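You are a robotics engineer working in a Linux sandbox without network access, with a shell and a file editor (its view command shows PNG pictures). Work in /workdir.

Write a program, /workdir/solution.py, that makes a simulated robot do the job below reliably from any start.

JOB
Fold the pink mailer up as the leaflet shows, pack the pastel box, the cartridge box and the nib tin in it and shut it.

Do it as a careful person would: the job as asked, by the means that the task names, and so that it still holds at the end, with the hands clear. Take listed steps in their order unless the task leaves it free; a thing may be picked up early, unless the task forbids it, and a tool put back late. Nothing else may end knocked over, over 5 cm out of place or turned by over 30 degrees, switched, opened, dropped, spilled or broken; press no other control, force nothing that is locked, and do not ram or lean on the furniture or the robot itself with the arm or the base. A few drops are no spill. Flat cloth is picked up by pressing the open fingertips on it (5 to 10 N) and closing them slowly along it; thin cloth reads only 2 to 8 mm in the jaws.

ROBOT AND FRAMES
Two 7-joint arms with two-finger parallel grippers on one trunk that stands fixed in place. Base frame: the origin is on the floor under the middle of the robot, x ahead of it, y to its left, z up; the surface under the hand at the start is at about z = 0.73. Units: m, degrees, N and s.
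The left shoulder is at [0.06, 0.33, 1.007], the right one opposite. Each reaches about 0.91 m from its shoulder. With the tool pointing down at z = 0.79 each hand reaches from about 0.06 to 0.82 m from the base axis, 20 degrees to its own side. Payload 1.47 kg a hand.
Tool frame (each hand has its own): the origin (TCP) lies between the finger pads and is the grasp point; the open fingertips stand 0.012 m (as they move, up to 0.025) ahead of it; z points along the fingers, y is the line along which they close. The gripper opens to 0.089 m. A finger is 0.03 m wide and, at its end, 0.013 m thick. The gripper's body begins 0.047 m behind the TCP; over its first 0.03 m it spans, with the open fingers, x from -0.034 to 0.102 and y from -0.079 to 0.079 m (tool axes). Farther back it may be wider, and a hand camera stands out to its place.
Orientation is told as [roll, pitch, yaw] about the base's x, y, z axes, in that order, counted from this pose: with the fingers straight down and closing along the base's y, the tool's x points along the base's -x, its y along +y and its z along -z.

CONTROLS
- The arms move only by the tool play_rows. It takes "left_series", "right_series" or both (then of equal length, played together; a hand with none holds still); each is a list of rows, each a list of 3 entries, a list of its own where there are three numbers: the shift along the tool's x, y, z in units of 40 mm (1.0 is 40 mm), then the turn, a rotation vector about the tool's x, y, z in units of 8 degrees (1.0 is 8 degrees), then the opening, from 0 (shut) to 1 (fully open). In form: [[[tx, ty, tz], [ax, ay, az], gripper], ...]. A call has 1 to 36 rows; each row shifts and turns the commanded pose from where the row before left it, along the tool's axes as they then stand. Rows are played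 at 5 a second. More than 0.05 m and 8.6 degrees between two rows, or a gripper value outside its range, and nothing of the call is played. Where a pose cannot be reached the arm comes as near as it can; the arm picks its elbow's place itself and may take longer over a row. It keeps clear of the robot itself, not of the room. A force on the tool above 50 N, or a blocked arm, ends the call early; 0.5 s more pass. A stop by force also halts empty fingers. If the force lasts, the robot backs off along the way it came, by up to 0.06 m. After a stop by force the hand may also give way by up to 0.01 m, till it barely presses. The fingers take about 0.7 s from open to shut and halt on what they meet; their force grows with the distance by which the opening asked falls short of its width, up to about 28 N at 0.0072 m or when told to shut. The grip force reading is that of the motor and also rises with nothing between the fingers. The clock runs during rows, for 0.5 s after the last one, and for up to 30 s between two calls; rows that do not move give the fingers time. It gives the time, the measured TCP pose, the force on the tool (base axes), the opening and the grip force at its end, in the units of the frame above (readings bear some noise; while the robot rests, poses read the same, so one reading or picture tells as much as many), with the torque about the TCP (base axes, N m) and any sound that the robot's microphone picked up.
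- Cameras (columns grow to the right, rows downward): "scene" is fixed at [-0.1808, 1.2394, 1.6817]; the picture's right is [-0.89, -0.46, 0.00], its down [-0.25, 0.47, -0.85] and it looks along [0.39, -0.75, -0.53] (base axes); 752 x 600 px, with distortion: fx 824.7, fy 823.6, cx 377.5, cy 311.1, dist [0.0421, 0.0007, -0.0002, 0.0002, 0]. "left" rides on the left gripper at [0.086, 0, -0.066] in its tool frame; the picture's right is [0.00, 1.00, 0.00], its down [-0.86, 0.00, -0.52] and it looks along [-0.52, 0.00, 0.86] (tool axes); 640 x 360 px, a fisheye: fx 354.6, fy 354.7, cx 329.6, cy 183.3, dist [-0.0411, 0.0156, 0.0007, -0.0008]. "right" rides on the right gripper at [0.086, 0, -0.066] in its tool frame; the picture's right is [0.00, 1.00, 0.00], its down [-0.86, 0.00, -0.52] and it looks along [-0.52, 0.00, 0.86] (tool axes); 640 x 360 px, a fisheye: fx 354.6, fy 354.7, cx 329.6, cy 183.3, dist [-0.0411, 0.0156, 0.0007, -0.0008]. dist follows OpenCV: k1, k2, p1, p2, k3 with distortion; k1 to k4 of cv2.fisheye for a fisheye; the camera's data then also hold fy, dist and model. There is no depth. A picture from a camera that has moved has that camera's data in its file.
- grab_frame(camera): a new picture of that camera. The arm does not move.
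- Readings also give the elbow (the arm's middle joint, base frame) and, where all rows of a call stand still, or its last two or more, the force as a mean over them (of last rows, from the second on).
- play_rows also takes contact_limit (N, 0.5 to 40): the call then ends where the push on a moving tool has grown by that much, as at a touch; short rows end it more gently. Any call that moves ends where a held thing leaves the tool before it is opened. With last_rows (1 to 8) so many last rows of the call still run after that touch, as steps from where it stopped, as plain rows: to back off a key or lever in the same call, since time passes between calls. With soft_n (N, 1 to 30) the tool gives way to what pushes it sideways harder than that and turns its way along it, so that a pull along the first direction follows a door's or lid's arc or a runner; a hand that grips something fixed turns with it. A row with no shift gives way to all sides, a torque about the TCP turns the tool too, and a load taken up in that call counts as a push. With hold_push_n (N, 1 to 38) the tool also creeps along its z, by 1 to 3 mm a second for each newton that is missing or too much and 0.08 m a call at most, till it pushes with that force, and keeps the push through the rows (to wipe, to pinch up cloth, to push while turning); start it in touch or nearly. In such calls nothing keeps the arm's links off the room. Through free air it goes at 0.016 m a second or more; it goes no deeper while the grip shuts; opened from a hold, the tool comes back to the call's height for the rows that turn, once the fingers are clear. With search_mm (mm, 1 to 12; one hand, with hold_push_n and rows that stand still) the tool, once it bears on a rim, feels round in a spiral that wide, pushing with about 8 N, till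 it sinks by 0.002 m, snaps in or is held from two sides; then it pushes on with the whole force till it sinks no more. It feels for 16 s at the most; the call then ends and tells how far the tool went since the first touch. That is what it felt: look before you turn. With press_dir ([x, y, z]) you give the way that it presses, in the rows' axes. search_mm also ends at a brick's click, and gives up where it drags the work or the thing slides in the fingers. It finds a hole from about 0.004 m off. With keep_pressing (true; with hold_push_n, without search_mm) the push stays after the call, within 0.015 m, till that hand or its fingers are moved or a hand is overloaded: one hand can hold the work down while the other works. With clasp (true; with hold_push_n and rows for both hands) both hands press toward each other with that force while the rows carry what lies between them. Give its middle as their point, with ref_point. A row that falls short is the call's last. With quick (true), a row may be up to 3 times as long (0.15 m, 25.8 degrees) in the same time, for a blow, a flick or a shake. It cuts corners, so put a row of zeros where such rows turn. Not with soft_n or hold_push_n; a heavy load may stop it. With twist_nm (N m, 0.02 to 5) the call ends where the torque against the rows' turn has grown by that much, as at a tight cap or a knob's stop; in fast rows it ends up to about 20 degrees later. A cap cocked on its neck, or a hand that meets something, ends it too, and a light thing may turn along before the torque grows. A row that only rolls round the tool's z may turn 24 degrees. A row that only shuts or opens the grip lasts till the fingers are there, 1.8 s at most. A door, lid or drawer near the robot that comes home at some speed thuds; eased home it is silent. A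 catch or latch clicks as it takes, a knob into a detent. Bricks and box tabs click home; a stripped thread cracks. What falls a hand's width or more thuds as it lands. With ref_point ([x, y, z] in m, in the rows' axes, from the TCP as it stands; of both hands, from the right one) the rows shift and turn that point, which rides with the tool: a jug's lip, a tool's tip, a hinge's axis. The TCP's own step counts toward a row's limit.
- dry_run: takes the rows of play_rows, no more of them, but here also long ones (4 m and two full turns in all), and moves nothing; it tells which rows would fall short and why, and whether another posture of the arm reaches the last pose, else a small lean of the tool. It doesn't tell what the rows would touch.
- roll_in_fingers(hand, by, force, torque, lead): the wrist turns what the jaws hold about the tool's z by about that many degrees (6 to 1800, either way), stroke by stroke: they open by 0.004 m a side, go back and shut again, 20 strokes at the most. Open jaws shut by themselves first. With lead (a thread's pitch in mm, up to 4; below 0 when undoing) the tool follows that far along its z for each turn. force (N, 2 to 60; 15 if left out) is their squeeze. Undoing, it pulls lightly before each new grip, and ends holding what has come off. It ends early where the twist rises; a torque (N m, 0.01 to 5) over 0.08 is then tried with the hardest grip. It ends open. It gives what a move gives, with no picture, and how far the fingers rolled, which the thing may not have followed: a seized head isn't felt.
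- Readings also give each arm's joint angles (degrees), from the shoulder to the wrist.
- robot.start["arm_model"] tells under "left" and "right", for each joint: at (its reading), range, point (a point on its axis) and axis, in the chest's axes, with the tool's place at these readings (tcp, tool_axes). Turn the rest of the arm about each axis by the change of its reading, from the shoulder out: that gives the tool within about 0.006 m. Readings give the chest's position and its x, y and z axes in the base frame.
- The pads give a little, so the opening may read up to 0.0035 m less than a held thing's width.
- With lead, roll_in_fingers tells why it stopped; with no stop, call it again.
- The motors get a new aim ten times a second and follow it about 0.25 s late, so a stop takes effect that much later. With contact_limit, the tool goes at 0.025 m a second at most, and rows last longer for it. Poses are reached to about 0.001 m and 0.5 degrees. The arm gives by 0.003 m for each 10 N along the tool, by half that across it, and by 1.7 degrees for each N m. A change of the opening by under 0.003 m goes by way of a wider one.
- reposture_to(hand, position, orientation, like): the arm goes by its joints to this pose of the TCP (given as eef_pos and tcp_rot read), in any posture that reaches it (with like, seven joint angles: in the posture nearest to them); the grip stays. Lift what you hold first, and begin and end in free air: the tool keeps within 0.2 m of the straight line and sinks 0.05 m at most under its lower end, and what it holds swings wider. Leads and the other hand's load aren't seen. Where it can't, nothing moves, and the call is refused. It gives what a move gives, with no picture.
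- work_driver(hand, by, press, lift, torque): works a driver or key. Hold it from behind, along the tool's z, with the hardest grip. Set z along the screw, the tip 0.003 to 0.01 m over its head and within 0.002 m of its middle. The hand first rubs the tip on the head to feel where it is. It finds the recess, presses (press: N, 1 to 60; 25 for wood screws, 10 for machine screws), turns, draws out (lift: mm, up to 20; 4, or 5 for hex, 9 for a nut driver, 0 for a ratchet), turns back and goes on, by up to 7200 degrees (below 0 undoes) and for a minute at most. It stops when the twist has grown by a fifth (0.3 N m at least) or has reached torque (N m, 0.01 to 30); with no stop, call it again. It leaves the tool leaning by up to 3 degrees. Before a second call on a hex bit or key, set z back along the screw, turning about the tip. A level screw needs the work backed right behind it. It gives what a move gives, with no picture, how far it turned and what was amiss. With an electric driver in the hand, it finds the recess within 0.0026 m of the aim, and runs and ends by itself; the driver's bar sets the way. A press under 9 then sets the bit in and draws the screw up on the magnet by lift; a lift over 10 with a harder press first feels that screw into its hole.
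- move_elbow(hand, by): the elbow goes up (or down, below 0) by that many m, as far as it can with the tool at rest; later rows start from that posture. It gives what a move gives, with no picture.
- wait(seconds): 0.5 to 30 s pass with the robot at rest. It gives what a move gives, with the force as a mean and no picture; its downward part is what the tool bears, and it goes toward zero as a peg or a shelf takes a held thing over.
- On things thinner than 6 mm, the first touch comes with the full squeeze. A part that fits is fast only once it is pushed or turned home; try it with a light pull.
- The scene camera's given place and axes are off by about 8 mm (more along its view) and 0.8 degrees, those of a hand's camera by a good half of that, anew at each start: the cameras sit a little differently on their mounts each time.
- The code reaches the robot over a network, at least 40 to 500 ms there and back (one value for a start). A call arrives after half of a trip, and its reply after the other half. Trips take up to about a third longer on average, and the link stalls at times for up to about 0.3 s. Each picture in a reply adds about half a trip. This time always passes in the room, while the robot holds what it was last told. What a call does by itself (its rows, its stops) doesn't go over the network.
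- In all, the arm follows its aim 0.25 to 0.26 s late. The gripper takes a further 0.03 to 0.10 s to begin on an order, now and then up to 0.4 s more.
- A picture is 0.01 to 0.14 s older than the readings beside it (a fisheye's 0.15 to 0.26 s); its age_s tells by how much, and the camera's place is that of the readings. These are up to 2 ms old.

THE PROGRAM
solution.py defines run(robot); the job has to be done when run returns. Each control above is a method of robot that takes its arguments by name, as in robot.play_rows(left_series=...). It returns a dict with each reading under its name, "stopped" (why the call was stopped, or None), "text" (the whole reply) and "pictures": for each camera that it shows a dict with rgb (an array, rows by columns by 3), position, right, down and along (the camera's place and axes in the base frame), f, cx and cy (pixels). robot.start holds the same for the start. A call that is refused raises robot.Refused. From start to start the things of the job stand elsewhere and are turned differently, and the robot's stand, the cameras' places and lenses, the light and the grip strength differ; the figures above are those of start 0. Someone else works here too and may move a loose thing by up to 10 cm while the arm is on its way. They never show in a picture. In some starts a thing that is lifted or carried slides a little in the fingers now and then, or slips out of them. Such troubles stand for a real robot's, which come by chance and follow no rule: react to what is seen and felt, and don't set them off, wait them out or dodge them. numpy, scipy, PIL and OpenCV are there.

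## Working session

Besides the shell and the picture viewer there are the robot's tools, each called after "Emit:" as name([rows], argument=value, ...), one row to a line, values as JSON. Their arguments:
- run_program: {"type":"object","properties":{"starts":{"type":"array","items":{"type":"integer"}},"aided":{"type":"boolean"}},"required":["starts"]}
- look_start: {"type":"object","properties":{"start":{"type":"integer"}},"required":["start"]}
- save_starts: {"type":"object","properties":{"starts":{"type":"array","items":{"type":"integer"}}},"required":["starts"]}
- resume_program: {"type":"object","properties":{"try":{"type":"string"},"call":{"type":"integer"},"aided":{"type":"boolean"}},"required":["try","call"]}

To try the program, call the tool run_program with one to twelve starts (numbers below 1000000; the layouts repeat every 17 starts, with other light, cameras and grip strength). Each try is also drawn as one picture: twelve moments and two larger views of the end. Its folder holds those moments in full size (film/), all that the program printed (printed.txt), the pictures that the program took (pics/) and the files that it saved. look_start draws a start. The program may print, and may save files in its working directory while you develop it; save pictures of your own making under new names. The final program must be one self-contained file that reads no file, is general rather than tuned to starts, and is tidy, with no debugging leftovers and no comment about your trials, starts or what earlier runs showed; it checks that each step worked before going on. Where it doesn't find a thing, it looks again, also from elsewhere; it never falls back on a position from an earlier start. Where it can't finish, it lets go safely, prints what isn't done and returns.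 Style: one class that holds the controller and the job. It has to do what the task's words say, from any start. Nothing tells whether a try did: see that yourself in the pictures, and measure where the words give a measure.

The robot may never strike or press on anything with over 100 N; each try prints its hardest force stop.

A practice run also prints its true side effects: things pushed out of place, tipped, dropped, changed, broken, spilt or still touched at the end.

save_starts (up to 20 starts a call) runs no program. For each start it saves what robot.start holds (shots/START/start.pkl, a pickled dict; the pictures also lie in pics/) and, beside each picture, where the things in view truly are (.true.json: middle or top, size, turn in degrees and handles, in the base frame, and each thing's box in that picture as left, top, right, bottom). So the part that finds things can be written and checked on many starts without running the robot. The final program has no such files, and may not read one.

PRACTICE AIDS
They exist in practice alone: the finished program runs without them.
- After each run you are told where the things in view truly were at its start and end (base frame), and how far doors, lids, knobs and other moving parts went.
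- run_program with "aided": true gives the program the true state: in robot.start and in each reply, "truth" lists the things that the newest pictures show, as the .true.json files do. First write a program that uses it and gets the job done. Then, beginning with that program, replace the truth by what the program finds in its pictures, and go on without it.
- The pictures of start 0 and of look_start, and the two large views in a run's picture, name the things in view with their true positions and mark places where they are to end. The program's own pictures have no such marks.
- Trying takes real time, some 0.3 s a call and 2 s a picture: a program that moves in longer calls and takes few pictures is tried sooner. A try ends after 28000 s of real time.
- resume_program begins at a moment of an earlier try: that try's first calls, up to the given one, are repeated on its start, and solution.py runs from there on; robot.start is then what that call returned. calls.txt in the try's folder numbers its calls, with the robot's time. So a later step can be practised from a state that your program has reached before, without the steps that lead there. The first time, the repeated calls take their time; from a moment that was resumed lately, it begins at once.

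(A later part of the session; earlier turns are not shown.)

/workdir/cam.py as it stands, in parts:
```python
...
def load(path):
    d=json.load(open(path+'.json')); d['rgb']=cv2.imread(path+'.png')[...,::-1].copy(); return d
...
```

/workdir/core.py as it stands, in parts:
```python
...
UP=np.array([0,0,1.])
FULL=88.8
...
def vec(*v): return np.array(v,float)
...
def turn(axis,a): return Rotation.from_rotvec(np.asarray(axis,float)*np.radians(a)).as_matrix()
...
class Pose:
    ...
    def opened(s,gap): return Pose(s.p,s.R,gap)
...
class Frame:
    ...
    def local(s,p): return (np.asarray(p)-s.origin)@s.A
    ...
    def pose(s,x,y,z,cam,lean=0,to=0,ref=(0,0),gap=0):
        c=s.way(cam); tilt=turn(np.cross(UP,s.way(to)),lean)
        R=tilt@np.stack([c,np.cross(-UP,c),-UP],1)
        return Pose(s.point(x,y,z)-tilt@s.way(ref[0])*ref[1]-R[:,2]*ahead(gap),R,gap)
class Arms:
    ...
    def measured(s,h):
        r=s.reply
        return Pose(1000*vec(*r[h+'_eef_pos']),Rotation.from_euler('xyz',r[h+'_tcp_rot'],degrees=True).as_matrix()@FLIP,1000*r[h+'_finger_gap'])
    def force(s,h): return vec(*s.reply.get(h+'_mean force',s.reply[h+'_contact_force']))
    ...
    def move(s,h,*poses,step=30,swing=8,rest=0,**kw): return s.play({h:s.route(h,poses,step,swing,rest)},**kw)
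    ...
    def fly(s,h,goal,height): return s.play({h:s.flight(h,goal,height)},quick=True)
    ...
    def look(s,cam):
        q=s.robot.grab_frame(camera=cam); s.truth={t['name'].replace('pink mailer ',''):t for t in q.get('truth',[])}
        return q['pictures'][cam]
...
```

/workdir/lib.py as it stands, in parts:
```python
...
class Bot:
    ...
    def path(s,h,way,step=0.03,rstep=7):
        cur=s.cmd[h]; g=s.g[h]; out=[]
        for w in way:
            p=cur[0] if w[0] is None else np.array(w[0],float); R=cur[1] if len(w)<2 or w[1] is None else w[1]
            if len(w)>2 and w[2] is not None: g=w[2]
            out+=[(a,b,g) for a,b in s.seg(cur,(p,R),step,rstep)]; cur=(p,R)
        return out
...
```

```bash
cd /workdir; ls; cat core.py; cat solution.py; ls runs | tail -5; ls runs/033_start0 runs/033_start0/pics
```

```text
__pycache__
cam.py
core.py
geo0.py
kin.py
lib.py
mont.py
pics
runs
shots
solution.py
start0
v
import numpy as np
from scipy.spatial.transform import Rotation
np.set_printoptions(precision=1,suppress=True,linewidth=200)
HANDS=('left','right')
OTHER={'left':'right','right':'left'}
FLIP=np.diag([-1.,1,-1])
UP=np.array([0,0,1.])
FULL=88.8
CARD=2.6
SHOULDER={'left':np.array([60.,330]),'right':np.array([60.,-330])}
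def vec(*v): return np.array(v,float)
def heading(a): return vec(np.cos(np.radians(a)),np.sin(np.radians(a)),0)
def azimuth(v): return np.degrees(np.arctan2(v[1],v[0]))
def wrap(a): return (a+180)%360-180
def turn(axis,a): return Rotation.from_rotvec(np.asarray(axis,float)*np.radians(a)).as_matrix()
def rotvec(R): return np.degrees(Rotation.from_matrix(R).as_rotvec())
def ahead(gap): return -29.85+np.sqrt(55**2-(gap/2-8.9)**2)
class Pose:
    def __init__(s,p,R,gap): s.p,s.R,s.gap=np.asarray(p,float),R,gap
    def moved(s,d): return Pose(s.p+d,s.R,s.gap)
    def opened(s,gap): return Pose(s.p,s.R,gap)
    @property
    def tip(s): return s.p+s.R[:,2]*ahead(max(s.gap,0))
class Frame:
    def __init__(s,origin,yaw,mirror=1):
        s.origin,s.yaw,s.mirror=np.asarray(origin,float),yaw,mirror
        s.A=turn(UP,yaw)@np.diag([mirror,1.,1])
    def point(s,*p): return s.origin+s.A@vec(*p)
    def local(s,p): return (np.asarray(p)-s.origin)@s.A
    def way(s,a): return s.A@heading(a)
    def sub(s,x,y,a): return Frame(s.point(x,y,0),azimuth(s.way(a)))
    def pose(s,x,y,z,cam,lean=0,to=0,ref=(0,0),gap=0):
        c=s.way(cam); tilt=turn(np.cross(UP,s.way(to)),lean)
        R=tilt@np.stack([c,np.cross(-UP,c),-UP],1)
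        return Pose(s.point(x,y,z)-tilt@s.way(ref[0])*ref[1]-R[:,2]*ahead(gap),R,gap)
class Arms:
    def __init__(s,robot):
        s.robot=robot; s.reply=robot.start; s.heard=''
        if 'left_eef_pos' not in s.reply: s.reply=robot.wait(seconds=0.5)
        s.aim={h:s.measured(h) for h in HANDS}
        for h in HANDS:
            if s.aim[h].gap<1: s.aim[h].gap=0
    def measured(s,h):
        r=s.reply
        return Pose(1000*vec(*r[h+'_eef_pos']),Rotation.from_euler('xyz',r[h+'_tcp_rot'],degrees=True).as_matrix()@FLIP,1000*r[h+'_finger_gap'])
    def force(s,h): return vec(*s.reply.get(h+'_mean force',s.reply[h+'_contact_force']))
    def between(s,a,b,step,swing):
        rv=rotvec(a.R.T@b.R)
        n=int(max(1,np.ceil(np.linalg.norm(b.p-a.p)/step-1e-6),np.ceil(np.linalg.norm(rv)/swing-1e-6)))
        return [Pose(a.p+(b.p-a.p)*k/n,a.R@turn(rv,k/n),b.gap) for k in range(1,n+1)]
    def route(s,h,poses,step=30,swing=8,rest=0):
        out=[s.aim[h]]
        for q in poses: out+=s.between(out[-1],q,step,swing)
        return out[1:]+[out[-1]]*rest
    def rows(s,h,path):
        out=[]
        for a,b in zip([s.aim[h]]+path,path):
            out.append([(a.R.T@(b.p-a.p)/40).tolist(),(rotvec(a.R.T@b.R)/8).tolist(),float(np.clip(b.gap/FULL,0,1))])
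        return out
    def play(s,paths,**kw):
        n=max(map(len,paths.values()))
        paths={h:v+[v[-1]]*(n-len(v)) for h,v in paths.items()}
        for i in range(0,n,36):
            part={h:v[i:i+36] for h,v in paths.items()}
            s.reply=s.robot.play_rows(**{h+'_series':s.rows(h,v) for h,v in part.items()},**kw)
            text=s.reply['text']; short='out of reach' in text or 'short by' in text
            for h,v in part.items():
                s.aim[h]=v[-1]
                if s.reply['stopped'] or (short and h+' hand' in text): s.aim[h]=s.measured(h).opened(v[-1].gap)
            s.log(list(part),kw,short)
            if s.reply['stopped'] or short: return False
        return True
    def move(s,h,*poses,step=30,swing=8,rest=0,**kw): return s.play({h:s.route(h,poses,step,swing,rest)},**kw)
    def log(s,hs,kw,short):
        notes=[l for l in s.reply['text'].split('\n') if l and not l.startswith(('time','left_','right_','chest','left joints','right joints'))]
        if short or (s.reply['stopped'] and 'contact_limit' not in kw) or any('sound' in l or 'click' in l for l in notes): print('  !',s.reply['time'],' '.join(notes)[:260])
        with open('log.txt','a') as f:
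            for h in hs:
                m=s.measured(h); c=s.aim[h]
                f.write(f'{h[0]} t={s.reply["time"]} aim={c.p} err={m.p-c.p} r={rotvec(m.R@c.R.T)} F={s.force(h)} gap={m.gap:.1f} q={[round(v) for v in s.reply[h+"_joint angles"]]} {" ".join(notes)[:150]}\n')
    def upright(s,q,z):
        c=turn(rotvec_to(q.R[:,2],-UP),1)@q.R
        return Pose(vec(*q.tip[:2],z+ahead(q.gap)),c,q.gap)
    def spin(s,h,a,b):
        dead=lambda q:azimuth(SHOULDER[h]-q.p[:2])
        now=wrap(azimuth(a.R[:,0])-dead(a)-180); then=wrap(azimuth(b.R[:,0])-dead(b)-180)
        q7=s.reply[h+'_joint angles'][6]*(1 if h=='left' else 1)
        return then-now+wrap(dead(b)-dead(a))
    def flight(s,h,goal,height):
        a=s.upright(s.aim[h],max(height,s.aim[h].tip[2])).opened(s.aim[h].gap); b=s.upright(goal,max(height,goal.tip[2]))
        angle=s.spin(h,a,b); n=int(max(1,np.ceil(abs(angle)/22),np.ceil(np.linalg.norm(b.p-a.p)/60)))
        mid=[Pose(a.p+(b.p-a.p)*k/n,turn(UP,angle*k/n)@a.R,goal.gap) for k in range(1,n+1)]
        return s.route(h,[a,a]+mid+[b,goal],step=60,swing=22.5)
    def fly(s,h,goal,height): return s.play({h:s.flight(h,goal,height)},quick=True)
    def press(s,h,force):
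        s.move(h,s.aim[h],rest=7,hold_push_n=force,keep_pressing=True,press_dir=(s.aim[h].R.T@-UP).tolist())
        s.held=getattr(s,'held',{}); s.held[h]=True
    def look(s,cam):
        q=s.robot.grab_frame(camera=cam); s.truth={t['name'].replace('pink mailer ',''):t for t in q.get('truth',[])}
        return q['pictures'][cam]
    def angles(s,tag,cam='scene'):
        s.look(cam); t=s.truth; m=t.get('pink mailer')
        print('  ',tag,'t=%.0f'%s.reply['time'],(m['centre'],m['yaw'],m['tilt']) if m else None,' '.join('%s=%d'%(''.join(w[0] for w in k.split()),round(v['now'])) for k,v in sorted(t.items()) if 'now' in v))
def rotvec_to(a,b):
    c=np.cross(a,b); n=np.linalg.norm(c)
    return c/n*np.degrees(np.arctan2(n,a@b)) if n>1e-9 else c
def _home(s,h,q):
    side=1 if h=='left' else -1
    dead=azimuth(SHOULDER[h]-q.p[:2])
    like=[-side*wrap(dead-180),10,0,120,0,50,side*wrap(azimuth(q.R[:,0])-dead-180)]
    s.reply=s.robot.reposture_to(hand=h,position=(q.p/1000).tolist(),orientation=Rotation.from_matrix(q.R@FLIP).as_euler('xyz',degrees=True).tolist(),like=like)
    s.aim[h]=q.opened(s.aim[h].gap); s.log([h],{},False)
Arms.home=_home
def _settle(s,h,q,step=4):
    s.move(h,q,step=step); s.aim[h]=s.measured(h).opened(q.gap)
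Arms.settle=_settle
import sys; sys.path.insert(0,'/workdir')
from core import *
def run(robot):
    s=Arms(robot); B=Frame(vec(0,0,730),0)
    s.home('left',B.pose(400,250,200,180,gap=FULL)); s.home('right',B.pose(450,-280,200,-90,gap=FULL))
    M=Frame(vec(336,-126,730),-103)
    def wing(M,z,gap): return M.pose(109.5,157.3,z,12.5,gap=gap)
    def sh(t): m=s.measured('right'); print(t,M.local(m.tip),m.p-s.aim['right'].p,'gap %.1f'%m.gap,s.reply['right_finger_force'],s.force('right'),s.reply['time'])
    s.fly('right',wing(M,25,84),880); s.settle('right',wing(M,10,84)); sh('above')
    s.move('right',wing(M,-0.5,84),step=3,rest=1); sh('low')
    s.move('right',wing(M,0,78),wing(M,0,72),wing(M,0,72).opened(67),rest=3); sh('grip')
    s.angles('grip','right')
    q=s.aim['right']; s.move('right',q.moved(3*UP),step=1); sh('up')
    M2=Frame(vec(390,-90,730),-90)
    q=wing(M2,3,72).opened(67); s.move('right',q,step=10,swing=3); M=M2; sh('moved'); s.angles('moved','right')
    M2=Frame(vec(390,-90,730),-130)
    q=wing(M2,3,72).opened(67); s.move('right',q,step=20,swing=6); M=M2; sh('moved'); s.angles('moved','right')
    M2=Frame(vec(390,-90,730),-90)
    q=wing(M2,3,72).opened(67); s.move('right',q,step=20,swing=6); M=M2; sh('moved'); s.angles('moved','right')
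029_start0
030_start0
031_start0
032_start0
033_start0
runs/033_start0:
calls.txt
film
film.png
log.txt
pics
printed.txt
solution.py

runs/033_start0/pics:
000_left.json
000_left.png
000_right.json
000_right.png
000_scene.json
000_scene.png
009_right.json
009_right.png
013_right.json
013_right.png
015_right.json
015_right.png
018_right.json
018_right.png
```

View /workdir/start0/pics/000_scene.png

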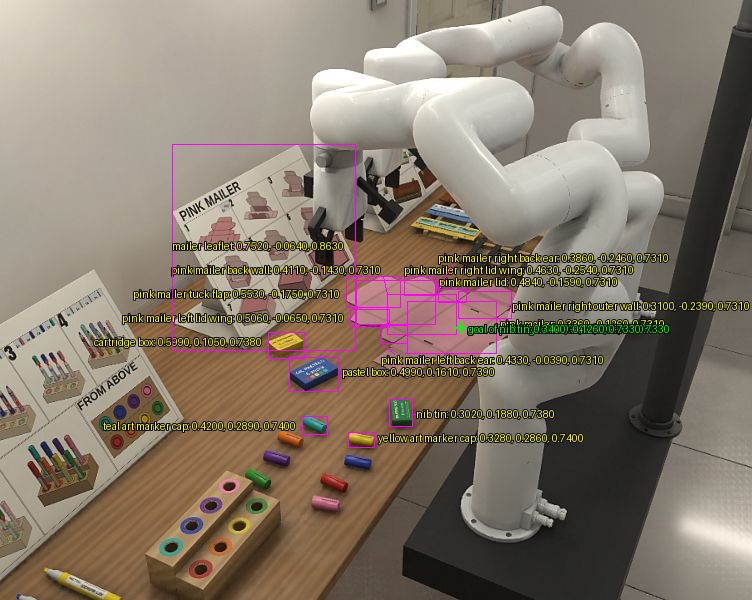

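```bash
cd /workdir; cat mont.py; cat runs/033_start0/printed.txt; cat runs/033_start0/log.txt | cut -c1-220; python mont.py 033_start0 '0[01][3589]_right.png' 2 1
```

```text
import sys,glob,cv2,numpy as np
def mont(fs,out='/workdir/v/b.png',cols=2,scale=1.0):
    ims=[cv2.imread(f) for f in fs]
    h=max(i.shape[0] for i in ims); w=max(i.shape[1] for i in ims)
    o=[]
    for f,i in zip(fs,ims):
        c=np.zeros((h,w,3),np.uint8); c[:i.shape[0],:i.shape[1]]=i
        cv2.putText(c,f.split('/')[-1][:-4],(4,16),0,0.55,(0,255,255),1,cv2.LINE_AA); o.append(c)
    while len(o)%cols: o.append(np.zeros((h,w,3),np.uint8))
    m=np.vstack([np.hstack(o[i:i+cols]) for i in range(0,len(o),cols)])
    if scale!=1: m=cv2.resize(m,None,fx=scale,fy=scale,interpolation=cv2.INTER_AREA if scale<1 else cv2.INTER_CUBIC)
    cv2.imwrite(out,m)
if __name__=='__main__':
    run=glob.glob('/workdir/runs/%03d_*'%int(sys.argv[1]))[0]
    pat=sys.argv[2] if len(sys.argv)>2 else '*'
    fs=sorted(sum([glob.glob(run+'/pics/'+p+'.png') for p in pat.split(',')],[]))
    fs=[f for f in fs if '/000_' not in f or pat!='*']
    mont(fs,cols=int(sys.argv[3]) if len(sys.argv)>3 else 2,scale=float(sys.argv[4]) if len(sys.argv)>4 else 1)
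above [108.4 156.9   9.5] [0. 0. 0.] gap 84.4 0.0 [0.4 0.8 0.8] 10.8
low [111.  157.3   0.4] [-0.3 -1.4  0.7] gap 84.4 0.1 [ 0.9 -0.2 -0.3] 12.7
grip [110.7 158.1   0.2] [ 0.6 -1.3  1.4] gap 67.5 1.6 [-0.5 -0.1  4.2] 14.8
   grip t=15 ([0.336, -0.125, 0.731], -103.0, 0) bw=0 l=0 rbe=0 riw=0 rlw=0 row=0 rwt=0 tf=0
up [111.4 158.3   3.3] [ 0.6 -2.1  1.7] gap 66.7 0.2 [0.3 0.6 0.4] 16.7
moved [110.7 157.    3. ] [-0.2 -1.2  1.3] gap 67.2 0.5 [-0.7 -2.1  4.2] 19.8
   moved t=20 ([0.348, -0.117, 0.732], -94.0, 0) bw=0 lbe=0 llw=0 l=0 rbe=0 rlw=0 row=0 rwt=0 tf=0
moved [111.9 158.4   3.4] [-0.8 -2.5  1.7] gap 67.2 0.8 [-0.8  1.4  1.5] 22.6
   moved t=23 ([0.347, -0.117, 0.732], -96.0, 0) bw=0 l=0 rbe=0 rfe=0 riw=0 rlw=0 row=0 rwt=0 tf=0
moved [110.  155.7   2.9] [-1.5 -0.5  1.2] gap 67.2 1.1 [-1.9 -2.3  5.4] 25.3
   moved t=25 ([0.35, -0.117, 0.732], -92.0, 0) bw=0 lbe=0 llw=0 l=0 rbe=0 rlw=0 row=0 rwt=0 tf=0
l t=1.3 aim=[400.  250.  942.2] err=[0.2 0.3 0. ] r=[-0.1  0.   0. ] F=[ 1.   0.2 -0.2] gap=88.7 q=[42, -25, -27, 142, -12, 60, -156] 
r t=6.9 aim=[ 450.  -280.   942.2] err=[ 0.7  0.  -0.1] r=[ 0.1 -0.1 -0.2] F=[ 0.3 -0.8  0.6] gap=89.0 q=[6, -13, 1, 135, 0, 58, 97] 
r t=9.1 aim=[ 464.6 -268.1  769.1] err=[-3.8  2.8 -3.6] r=[ 0.1  0.2 -0.1] F=[0.4 0.  0.2] gap=84.4 q=[7, 11, 2, 142, -1, 27, 100] 
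r t=10.8 aim=[ 464.6 -268.1  754.1] err=[-0.1  1.2 -0.7] r=[ 0.1  0.1 -0.2] F=[0.4 0.8 0.8] gap=84.4 q=[6, 14, 2, 142, -1, 25, 100] 
r t=12.7 aim=[ 464.6 -268.1  743.6] err=[-0.3 -1.4  0.7] r=[0.  0.1 0.3] F=[ 0.9 -0.2 -0.3] gap=84.4 q=[6, 15, 2, 142, -1, 23, 100] 
r t=14.8 aim=[ 464.6 -268.1  748. ] err=[ 0.6 -1.3  1.4] r=[0.  0.  0.3] F=[-0.5 -0.1  4.2] gap=67.5 q=[6, 14, 2, 142, -1, 24, 100] 
r t=16.7 aim=[ 464.6 -268.1  751. ] err=[ 0.6 -2.1  1.7] r=[0.  0.  0.3] F=[0.3 0.6 0.4] gap=66.7 q=[6, 14, 2, 142, -1, 24, 99] 
r t=19.8 aim=[ 547.3 -199.5  751. ] err=[-0.2 -1.2  1.3] r=[-0.   0.2  0.3] F=[-0.7 -2.1  4.2] gap=67.2 q=[10, 27, 5, 120, -4, 33, 95] 
r t=22.6 aim=[ 440.1 -275.   751. ] err=[-0.8 -2.5  1.7] r=[ 0.  -0.4 -0. ] F=[-0.8  1.4  1.5] gap=67.2 q=[12, 10, -4, 148, 2, 22, 124] 
r t=25.3 aim=[ 547.3 -199.5  751. ] err=[-1.5 -0.5  1.2] r=[-0.1  0.2  0.3] F=[-1.9 -2.3  5.4] gap=67.2 q=[11, 27, 4, 121, -3, 33, 94] Traceback (most recent call last):
  File "/workdir/mont.py", line 14, in <module>
    run=glob.glob('/workdir/runs/%03d_*'%int(sys.argv[1]))[0]
                                         ~~~^^^^^^^^^^^^^
ValueError: invalid literal for int() with base 10: '033_start0'
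```

```bash
cd /workdir; python mont.py 33 '009_right,013_right,015_right,018_right' 2 1
```

```text
(no output)
```

View /workdir/v/b.png

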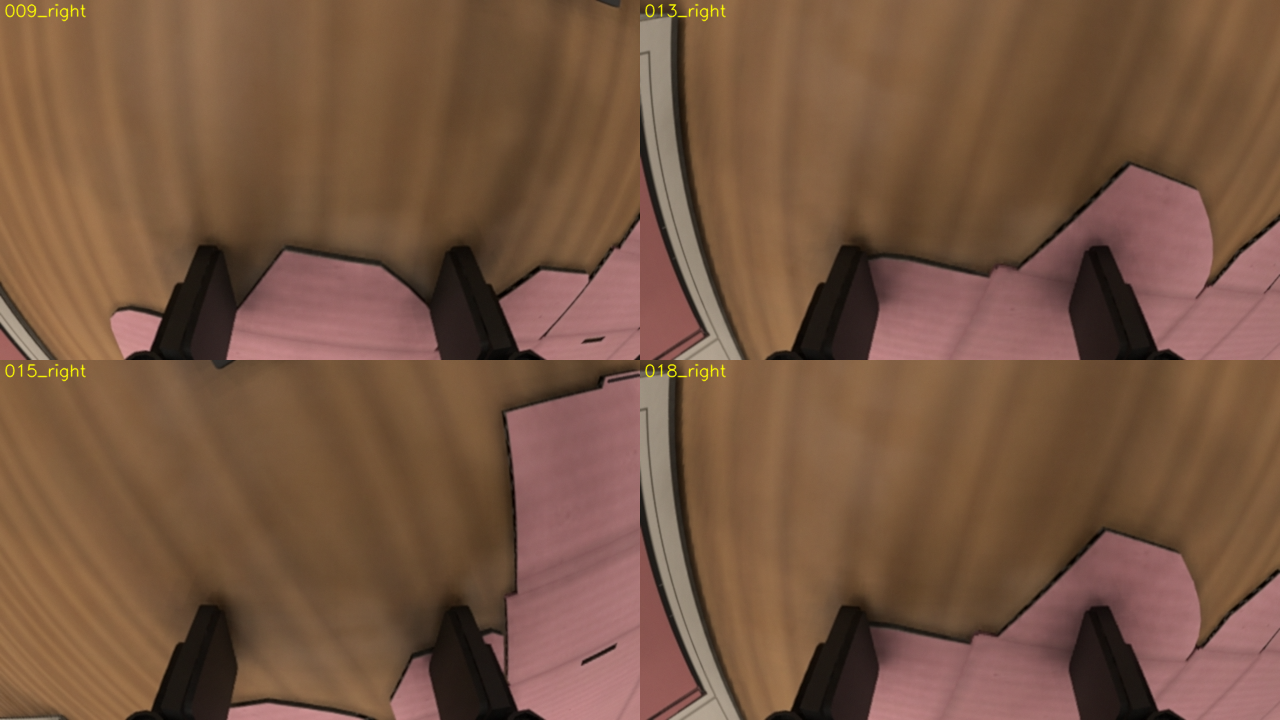

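```bash
cd /workdir; python - <<'E'
import json,glob
for s in range(17):
    T={}
    for f in glob.glob(f'shots/{s}/pics/*.true.json'):
        d=json.load(open(f))
        for t in (d if isinstance(d,list) else d.get('things',d)): T[t['name']]=t
    def g(n):
        t=T.get(n)
        if not t: return '   -   '
        c=t.get('centre') or t.get('middle') or t.get('top')
        return '(%d,%d,%d)'%(c[0]*1000,c[1]*1000,t.get('yaw',0))
    print(s,*[n.split()[-1][:4]+g(n) for n in ['pink mailer','mailer leaflet','pastel box','cartridge box','nib tin']])
print(T['pink mailer']); print(T['pastel box']); print([t for n,t in T.items() if 'lid' in n][:1])
E
cat cam.py | head -40; grep -l -i drag runs/*/solution.py
```

```text
0 mail(336,-126,-103) leaf(752,-64,-92) box(499,161,-111) box(599,105,-114) tin(302,188,-58)
1 mail(638,-341,-170) leaf   -    box(448,5,169) box(750,-38,-73) tin(592,-19,-21)
2 mail(591,-82,137) leaf   -    box(474,207,110) box(796,192,98) tin(591,153,88)
3 mail(592,-103,139) leaf   -    box(470,104,-73) box(673,-3,89) tin(614,153,45)
4 mail(539,-137,-76) leaf   -    box(480,156,63) box(624,83,-16) tin(734,51,-31)
5 mail(637,-206,-112) leaf   -    box(519,44,146) box(692,157,72) tin(610,38,89)
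6 mail(610,-76,153) leaf   -    box(480,108,-24) box(742,166,-146) tin(595,110,103)
7 mail(437,-103,153) leaf   -    box(569,239,-79) box(627,59,164) tin(417,169,-126)
8 mail(353,-44,-135) leaf   -    box(279,113,154) box(433,189,19) tin(573,104,36)
9 mail(509,-265,-62) leaf   -    box(488,55,-98) box(724,31,-136) tin(567,30,-179)
10 mail(561,-242,-81) leaf   -    box(435,-66,110) box(487,33,105) tin(597,26,0)
11 mail(565,-285,-150) leaf   -    box(510,44,-164) box(517,-88,-128) tin(680,137,74)
12 mail(452,-256,-102) leaf   -    box(571,18,-86) box(664,-66,124) tin(645,114,-45)
13 mail(560,-286,-166) leaf   -    box(414,-20,-45) box(725,21,-134) tin(526,37,-84)
14 mail(468,-264,-63) leaf   -    box(477,57,-98) box(570,-7,43) tin(672,-23,-162)
15 mail(474,-134,-18) leaf   -    box(407,253,125) box(408,164,-15) tin(527,145,-148)
16 mail(555,-184,45) leaf   -    box(329,118,135) box(324,-170,38) tin(509,168,154)
{'name': 'pink mailer', 'centre': [0.555, -0.184, 0.733], 'size': [0.176, 0.098, 0.003], 'yaw': 45.0, 'tilt': 1, 'foot_top_z': [0.73, 0.736], 'box': [49, 100, 162, 232]}
{'name': 'pastel box', 'centre': [0.329, 0.118, 0.739], 'size': [0.078, 0.05, 0.018], 'yaw': 135.0, 'tilt': 0, 'foot_top_z': [0.73, 0.748], 'box': [253, -69, 350, 19]}
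[{'name': 'pink mailer left lid wing', 'centre': [0.379, -0.146, 0.732], 'handles': [[0.359, -0.152, 0.732]], 'moves': 'turns', 'axis': [-0.71, 0.7, 0.0], 'pivot': [0.394, -0.134, 0.732], 'now': 0.6, 'shut_open': [90.0, 0.0], 'box': [67, 12, 118, 88]}]
import numpy as np, cv2, json
def load(path):
    d=json.load(open(path+'.json')); d['rgb']=cv2.imread(path+'.png')[...,::-1].copy(); return d
def project(c,P):
    P=np.asarray(P,float); A=np.array([c['right'],c['down'],c['along']],float)
    q=(P-np.array(c['position']))@A.T
    k=c['dist']
    if c['model']=='fisheye':
        r=np.hypot(q[...,0],q[...,1])+1e-12; t=np.arctan2(r,q[...,2]); t2=t*t
        s=t*(1+t2*(k[0]+t2*(k[1]+t2*(k[2]+t2*k[3]))))/r
        x,y=q[...,0]*s,q[...,1]*s
    else:
        z=np.maximum(q[...,2],1e-3); a,b=q[...,0]/z,q[...,1]/z; r2=a*a+b*b; s=1+r2*(k[0]+r2*(k[1]+r2*k[4]))
        x=a*s+2*k[2]*a*b+k[3]*(r2+2*a*a); y=b*s+k[2]*(r2+2*b*b)+2*k[3]*a*b
    return np.stack([c['f']*x+c['cx'],c['fy']*y+c['cy']],-1)
def rect(c,o,ex,ey,xr,yr,res):
    xs=np.arange(xr[0],xr[1],res); ys=np.arange(yr[1],yr[0],-res)
    X,Y=np.meshgrid(xs,ys); P=np.array(o)+X[...,None]*np.array(ex)+Y[...,None]*np.array(ey)
    uv=project(c,P).astype(np.float32)
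    return cv2.remap(c['rgb'],uv[...,0],uv[...,1],cv2.INTER_CUBIC)
runs/014_start0/solution.py
```

```bash
cd /workdir; python - <<'E'
import json,glob
T={}
for s in range(17):
  for f in glob.glob(f'shots/{s}/pics/*.true.json'):
    d=json.load(open(f))
    for t in (d if isinstance(d,list) else d.get('things',d)):
        if 'mailer' in t['name'] or 'goal' in t['name']: T.setdefault(t['name'],{k:v for k,v in t.items() if k not in('name','box')})
for n,t in T.items(): print(n,t.get('shut_open'),[k for k in t if k not in ('centre','handles','moves','axis','pivot','now','shut_open')])
E
cat runs/014_start0/solution.py | head -30; cat runs/014_start0/printed.txt | head -20
```

```text
pink mailer None ['size', 'yaw', 'tilt', 'foot_top_z']
pink mailer inside None ['top', 'size', 'yaw']
pink mailer tuck flap [90.0, 0.0] []
pink mailer lid [90.0, 0.0] []
pink mailer right lid wing [90.0, 0.0] []
pink mailer left lid wing [90.0, 0.0] []
pink mailer back wall [90.0, 0.0] []
mailer leaflet None ['size', 'yaw', 'tilt', 'foot_top_z']
pink mailer right back ear [90.0, 0.0] []
pink mailer left back ear [90.0, 0.0] []
pink mailer right outer wall [90.0, 0.0] []
pink mailer right inner wall [90.0, 0.0] []
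pink mailer right wall top [90.0, 0.0] []
pink mailer right front ear [90.0, 0.0] []
pink mailer left inner wall [90.0, 0.0] []
pink mailer left wall top [90.0, 0.0] []
pink mailer front wall [90.0, 0.0] []
pink mailer left outer wall [90.0, 0.0] []
pink mailer left front ear [90.0, 0.0] []
import sys; sys.path.insert(0,'/workdir')
from lib import *
O=A(0.336,-0.1255,0.73); RM=rz(-103)
def W(x,y,z): return O+RM@A(x,y,z)/1000
def D(*v): return RM@A(*v)
def M(p): return RM.T@(p-O)*1000
def run(robot):
    global O,RM
    b=Bot(robot); h='right'
    R=tool([0,0,-1],D(0,1,0)); X=30
    def at(y,z,phi,gap):
        Rr=rax(D(-1,0,0),phi)@R; gap/=1000
        return (W(X,y,z)-Rr[:,1]*gap/2-Rr[:,2]*ahead(gap),Rr,gap/GAP)
    def sh(t):
        p,R=b.pose(h); g=b.r[h+'_finger_gap']; c=p+R[:,2]*ahead(g)
        print(t,'A',np.round(M(c+R[:,1]*g/2),1),'B',np.round(M(c-R[:,1]*g/2),1),'gap',g,b.r[h+'_finger_force'],'F',np.round(RM.T@A(*b.r[h+'_mean force']),1),'M',np.round(RM.T@b.r[h+'_moment'],2))
    X=0
    b.go(h,at(40,150,0,70),at(40,12,0,70),step=0.02,hold=2)
    b.go(h,at(40,-1,0,70),step=0.003,hold=2); sh('down')
    p,Rr,g=at(40,-1,0,70)
    b.go(h,(p+A(0.05,0,0),rz(13)@Rr,g),step=0.004,rstep=2,hold=2); sh('drag')
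    b.go(h,(p+A(0.05,0,0.1),),step=0.02,hold=2)
    b.pic(h); b.angles()
    t=b.truth['pink mailer']; O=A(*t['centre'][:2],0.73); RM=rz(t['yaw']); R=tool([0,0,-1],D(0,1,0)); X=30
    b.go(h,at(-36,50,0,74),at(-36,12,-1.5,74),step=0.02,hold=2); sh('over')
    b.go(h,at(-36,-1,-1.5,74),step=0.003,hold=2); sh('down')
    b.go(h,*[at(-36,-1,-1.5,g) for g in (72,70,68,66,64)],step=0.003,hold=3); sh('close')
    def lift(phi): 
        z=-2+6.8*np.sin(np.radians(max(phi,0)))
        return at(-36,z,phi,64-max(phi,0)/40*2)
down A [-1.2 41.4  2.2] B [ -0.9 -30.6   2.7] gap 0.072 6.3 F [ 4.8 -1.3 16.9] M [-0.11 -0.1   0.1 ]
  STOP stopped in row 3 (right hand): the force on the tool passed its limit at 50 N (the reading
Traceback (most recent call last):
  File "solution.py", line 21, in run
    b.go(h,(p+A(0.05,0,0),rz(13)@Rr,g),step=0.004,rstep=2,hold=2); sh('drag')
                                                                   ~~^^^^^^^^
  File "solution.py", line 16, in sh
    print(t,'A',np.round(M(c+R[:,1]*g/2),1),'B',np.round(M(c-R[:,1]*g/2),1),'gap',g,b.r[h+'_finger_force'],'F',np.round(RM.T@A(*b.r[h+'_mean force']),1),'M',np.round(RM.T@b.r[h+'_moment'],2))
                                                                                                                                ~~~^^^^^^^^^^^^^^^^^
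KeyError: 'right_mean force'
```

```bash
cd /workdir; for r in 015 016 017 018 019 020; do echo "== $r"; cut -c1-170 runs/${r}_start0/printed.txt | head -14; done; tail -22 runs/015_start0/solution.py
```

```text
== 015
down [ 0.3365 -0.1266  0.7451] [0.0, 0.0, -12.8] gap 0.089 F [-1.4 -1.   3. ] M [-0.04, 0.04, 0.02]
x12 [ 0.3487 -0.1267  0.7452] [0.0, 0.0, -12.9] gap 0.089 F [-1.4 -0.3  3. ] M [0.02, 0.03, 0.0]
x30 [ 0.3793 -0.127   0.7452] [0.0, 0.0, -12.9] gap 0.089 F [-0.1  0.   4.6] M [0.0, 0.0, 0.02]
[('front wall', [0.28, -0.107, 0.732]), ('lid', [0.501, -0.16, 0.732]), ('back wall', [0.428, -0.143, 0.732])]
   truth  [0.354, -0.125, 0.731] (-104.0, 0) {}
turn [ 0.3796 -0.1267  0.7452] [0.0, -0.1, -0.3] gap 0.089 F [-1.9 -0.6  5.2] M [-0.05, -0.01, -0.13]
[('front wall', [0.28, -0.107, 0.732]), ('lid', [0.501, -0.16, 0.732]), ('back wall', [0.428, -0.143, 0.731])]
   truth  [0.354, -0.125, 0.731] (-103.0, 0) {}
y30 [ 0.3788 -0.097   0.7451] [-0.1, 0.0, -0.2] gap 0.0892 F [ 0.1 -1.5  3.2] M [-0.02, -0.01, 0.0]
[('front wall', [0.281, -0.096, 0.732]), ('lid', [0.502, -0.15, 0.732]), ('back wall', [0.429, -0.132, 0.732])]
   truth  [0.355, -0.114, 0.731] (-104.0, 0) {}
[('front wall', [0.281, -0.096, 0.732]), ('lid', [0.502, -0.15, 0.732]), ('back wall', [0.429, -0.132, 0.732])]
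   truth  [0.355, -0.114, 0.732] (-104.0, 0) {}
== 016
over A [-28.9 -35.   15.3] B [ -29.  -108.9   13.8] gap 0.0739 0.1 F [-0.3 -0.  -0.6] M [-0.    0.01 -0.03]
down A [-28.3 -34.7   2.8] B [ -28.4 -108.5    1.3] gap 0.0739 0.1 F [-0.4 -0.   0.3] M [-0.01  0.02 -0.02]
close A [-29.  -35.1   3.7] B [-28.9 -99.5   2.4] gap 0.0644 1.9 F [ 0.5 -1.8  4.3] M [-0.18 -0.    0.  ]
10 A [-29.2 -33.4   4.1] B [-29.2 -96.1  15. ] gap 0.0636 0.0 F [ 0.4 -0.6  2.2] M [0.08 0.02 0.02]
   truth  [0.359, -0.116, 0.731] (-104.0, 0) {}
20 A [-30.1 -33.1   5.2] B [-30.2 -92.6  26.4] gap 0.0632 0.7 F [0.8 1.1 4.2] M [0.17 0.01 0.01]
   truth  [0.359, -0.116, 0.731] (-104.0, 0) {}
30 A [-30.  -32.4   5.7] B [-30.1 -86.4  36.8] gap 0.0623 0.5 F [-0.2  1.3  4. ] M [ 0.16 -0.01 -0.01]
   truth  [0.358, -0.116, 0.731] (-104.0, 0) {}
40 A [-29.2 -33.    7.2] B [-29.2 -80.8  47.3] gap 0.0623 0.2 F [-0.3  0.5  2.9] M [ 0.09 -0.03  0.  ]
   truth  [0.357, -0.116, 0.731] (-104.0, 0) {}
open A [-29.4 -32.3   6.3] B [-29.4 -94.5  57.9] gap 0.0808 1.0 F [0.4 1.2 2.5] M [ 0.14 -0.02  0.  ]
   truth  [0.357, -0.115, 0.731] (-104.0, 0) {}
   truth  [0.357, -0.115, 0.732] (-104.0, 0) {}
== 017
Traceback (most recent call last):
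  File "solution.py", line 17, in run
    b.go(h,at(-36,8,-2,74),step=0.002,hold=1); b.sync(h); sh('over')
                                                          ~~^^^^^^^^
  File "solution.py", line 15, in sh
    print(t,'A',np.round(M(c+R[:,1]*g/2),1),'B',np.round(M(c-R[:,1]*g/2),1),'gap',g,b.r[h+'_finger_force'],'F',np.round(RM.T@A(*b.r[h+'_mean force']),1),'M',np.round(RM.T
                                                                                                                                ~~~^^^^^^^^^^^^^^^^^
KeyError: 'right_mean force'
== 018
   truth  [0.353, -0.115, 0.732] (-104.0, 0) {}
over A [-28.8 -33.9  12.3] B [ -28.9 -107.9    9.9] gap 0.0741 0.0 F [-0.7  0.   0.1] M [-0.02  0.01 -0.02]
down A [-29.5 -33.3   2.4] B [ -29.8 -110.1    0.1] gap 0.0768 7.1 F [ 6.4 -0.3 17.8] M [-0.13 -0.09  0.05]
close A [-31.7 -35.7   2.4] B [ -31.9 -102.5    0.2] gap 0.0668 10.5 F [ 2.6 -7.2 17.9] M [ 0.   -0.05 -0.13]
  STOP stopped in row 3 (right hand): the force on the tool passed its limit at 50 N (the reading
10 A [-31.9 -29.4   4.1] B [ -32.6 -102.5    4.9] gap 0.0731 0.0 F [ 0.4 -0.  -0.8] M [-0.06 -0.05  0.01]
   truth  [0.36, -0.115, 0.732] (-104.0, 0) {'fw': 1, 'low': 0}
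20 A [-31.6 -35.    2.7] B [-31.3 -95.   24.2] gap 0.0637 2.0 F [-0.1  3.   6.4] M [ 0.25 -0.01  0.03]
   truth  [0.356, -0.114, 0.731] (-104.0, 0) {'fw': 1}
30 A [-31.  -35.3   1.6] B [-30.4 -89.8  33.1] gap 0.0629 0.0 F [-0.8  0.2  2.5] M [0.01 0.   0.03]
   truth  [0.355, -0.114, 0.732] (-104.0, 0) {'fw': 1}
40 A [-30.5 -36.1   3.2] B [-30.5 -83.3  42.9] gap 0.0616 0.0 F [ 0.8 -0.2  2.5] M [ 0.07 -0.02 -0.03]
   truth  [0.355, -0.115, 0.731] (-104.0, 0) {'fw': 1}
open A [-30.5 -35.2   3. ] B [-30.1 -97.3  55.2] gap 0.0811 0.9 F [0.2 0.5 2.5] M [ 0.07 -0.03  0.  ]
== 019
low tip [ -59.7 -120.    -0.1] F [-0.42 -1.58  2.7 ] hold [ 1.8 -0.3 12.9]
push tip [ -59.7 -118.7    0. ] F [ 0.01 -1.78  3.12] hold [ 1.4 -0.5 13.1]
20 tip [ -60.8 -114.2   17.8] F [-0.05 -0.8  -0.29] hold [ 0.7 -0.6 13.6]
   truth  [0.355, -0.115, 0.731] (-104.0, 0) {'fw': 1, 'rbe': 1, 'rfe': 1, 'rlw': 1, 'row': 1}
46 tip [ -58.8 -102.3   39. ] F [-0.    0.01 -0.09] hold [ 0.3 -0.5 13.2]
   truth  [0.355, -0.115, 0.731] (-104.0, 0) {'fw': 1, 'rbe': 1, 'rfe': 1, 'rlw': 1, 'row': 1}
off tip [ -59.5 -140.8   40.6] F [-0.2   0.04 -0.41] hold [ 0.  -0.6 13.2]
   truth  [0.355, -0.115, 0.731] (-104.0, 0) {'fw': 1, 'rbe': 1, 'rfe': 1, 'rlw': 1, 'row': 1}
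== 020
low tip [ -22.7 -119.7   -0.1] F [-0.96 -0.96  0.72] hold [ 2.8 -3.9 14.5]
push tip [ -22.5 -117.5    0.1] F [-0.73 -5.93  1.57] hold [ 1.5 -0.9 15.2]
10 tip [ -22.3 -116.8    7.2] F [-0.17 -5.6  -1.68] hold [ 1.   0.6 14.7]
   truth  [0.356, -0.115, 0.731] (-103.0, 0) {'fw': 8}
20 tip [ -21.9 -103.7   21.7] F [ 0.1   0.04 -0.19] hold [ 0.9  0.7 14.9]
   truth  [0.356, -0.115, 0.731] (-103.0, 0) {}
46 tip [ -21.9 -102.    39.3] F [-0.18  0.18  0.36] hold [ 0.9  0.7 15.2]
   truth  [0.356, -0.115, 0.731] (-103.0, 0) {}
  SHORT ['left hand out of reach, approached as far as the arm can: row 4 (row 4: the arm would meet the other arm; short by 0.004 m and 0.0 degrees)']
70 tip [-22.1 -98.2  37.6] F [ 1.19 -0.23 -0.1 ] hold [-0.2  0.7 15.3]
   truth  [0.356, -0.115, 0.731] (-103.0, 0) {}
  SHORT ['left hand out of reach, approached as far as the arm can: row 1 (row 1: the arm would meet the other arm; short by 0.022 m and 0.0 degrees)']
back tip [-22.2 -98.3  37.5] F [-0.03 -0.32  0.3 ] hold [ 1.5  0.4 14.9]
   truth  [0.356, -0.115, 0.731] (-103.0, 0) {}
import sys; sys.path.insert(0,'/workdir')
from lib import *
O=A(0.336,-0.1255,0.73); RM=rz(-103)
def run(robot):
    b=Bot(robot); h='right'
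    def sh(t):
        p,R=b.pose(h); print(t,p,b.r[h+'_tcp_rot'],'gap',b.r[h+'_finger_gap'],'F',b.F(h),'M',b.r[h+'_moment'])
    def look():
        b.pic(h); print([ (k,b.truth[k]['centre']) for k in ('front wall','lid','back wall') if k in b.truth]); b.angles()
    R=E(0,0,-13)
    b.go(h,(O+A(0,0,0.15),R,1),(O+A(0,0,0.018),R,1),step=0.02,hold=2)
    b.go(h,(None,),hold=6,hold_push_n=4); sh('down'); b.sync(h)
    b.go(h,(b.cmd[h][0]+A(0.012,0,0),),step=0.002,hold_push_n=4); sh('x12'); b.sync(h)
    b.go(h,(b.cmd[h][0]+A(0.03,0,0),),step=0.003,hold_push_n=4); sh('x30'); b.sync(h)
    look()
    b.go(h,(b.cmd[h][0],E(0,0,0)),rstep=2,hold_push_n=4); sh('turn'); b.sync(h)
    look()
    b.go(h,(b.cmd[h][0]+A(0,0.03,0),),step=0.003,hold_push_n=4); sh('y30'); b.sync(h)
    look()
    b.go(h,(b.cmd[h][0]+A(0,0,0.1),),step=0.02); look()
```

```bash
cd /workdir; cat >> core.py <<'E'
PIV={'front wall':(0,-49),'back wall':(0,49),'right outer wall':(88,0),'left outer wall':(-88,0)}
FLATPIV={'lid':((0,104),['back wall']),'tuck flap':((0,198.5),['back wall','lid']),'right inner wall':((150,0),['right outer wall']),'left inner wall':((-150,0),['left outer wall'])}
def _locate(s,cam='scene',old=None):
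    s.look(cam); t=s.truth; m=t.get('pink mailer')
    A=[(0,0)];Bp=[m['centre'][:2]]
    for k,v in PIV.items():
        if k in t: A.append(v); Bp.append(t[k]['pivot'][:2])
    for k,(v,pre) in FLATPIV.items():
        if k in t and all(p in t and abs(t[p]['now'])<4 for p in pre): A.append(v); Bp.append(t[k]['pivot'][:2])
    A=np.array(A,float); Bp=1000*np.array(Bp); a=A-A.mean(0); b=Bp-Bp.mean(0)
    y0=np.radians(m['yaw']); W=2*60**2
    yaw=np.degrees(np.arctan2((a[:,0]*b[:,1]-a[:,1]*b[:,0]).sum()+W*np.sin(y0),(a*b).sum()+W*np.cos(y0)))
    o=Bp.mean(0)-turn(UP,yaw)[:2,:2]@A.mean(0)
    print('   at',o,'%.1f'%yaw,'tilt',m['tilt'],'t=%.0f'%s.reply['time'],' '.join('%s=%d'%(''.join(w[0] for w in k.split()),round(v['now'])) for k,v in sorted(t.items()) if 'now' in v and abs(v['now'])>1.5))
    return Frame(vec(*o,730),yaw)
Arms.locate=_locate
def _sh(s,h,F,tag=''):
    m=s.measured(h); print('  ',tag,'tip',F.local(m.tip),'err',(m.p-s.aim[h].p)@F.A,'gap %.1f/%.0f'%(m.gap,s.reply[h+'_finger_force']),'F',s.force(h)@F.A)
Arms.sh=_sh
E
cat > solution.py <<'E'
import sys; sys.path.insert(0,'/workdir')
from core import *
def run(robot):
    s=Arms(robot); B=Frame(vec(0,0,730),0); h='right'
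    s.home('left',B.pose(400,300,200,90,gap=FULL)); s.home('right',B.pose(400,-330,200,-90,gap=FULL))
    M=s.locate()
    def cal(M,x,y,z,b=0,gap=FULL): return M.pose(x,y,z,b,gap=gap)
    s.fly(h,cal(M,226,0,25),880); s.settle(h,cal(M,226,0,6)); s.sh(h,M,'above')
    s.move(h,cal(M,226,0,0.3),step=3,rest=1); s.sh(h,M,'low')
    s.move(h,cal(M,207,0,0.3),step=3,rest=1); s.sh(h,M,'in'); s.look(h)
    s.move(h,cal(M,207,0,0.3,gap=86).opened(83),rest=3); s.sh(h,M,'grip')
    M=s.locate()
    M2=Frame(vec(430,-90,730),-90)
    s.move(h,cal(M2,207,0,1,gap=86).opened(83),step=12,swing=3); s.sh(h,M2,'moved'); s.look(h); M=s.locate()
E
```

```text
(no output)
```

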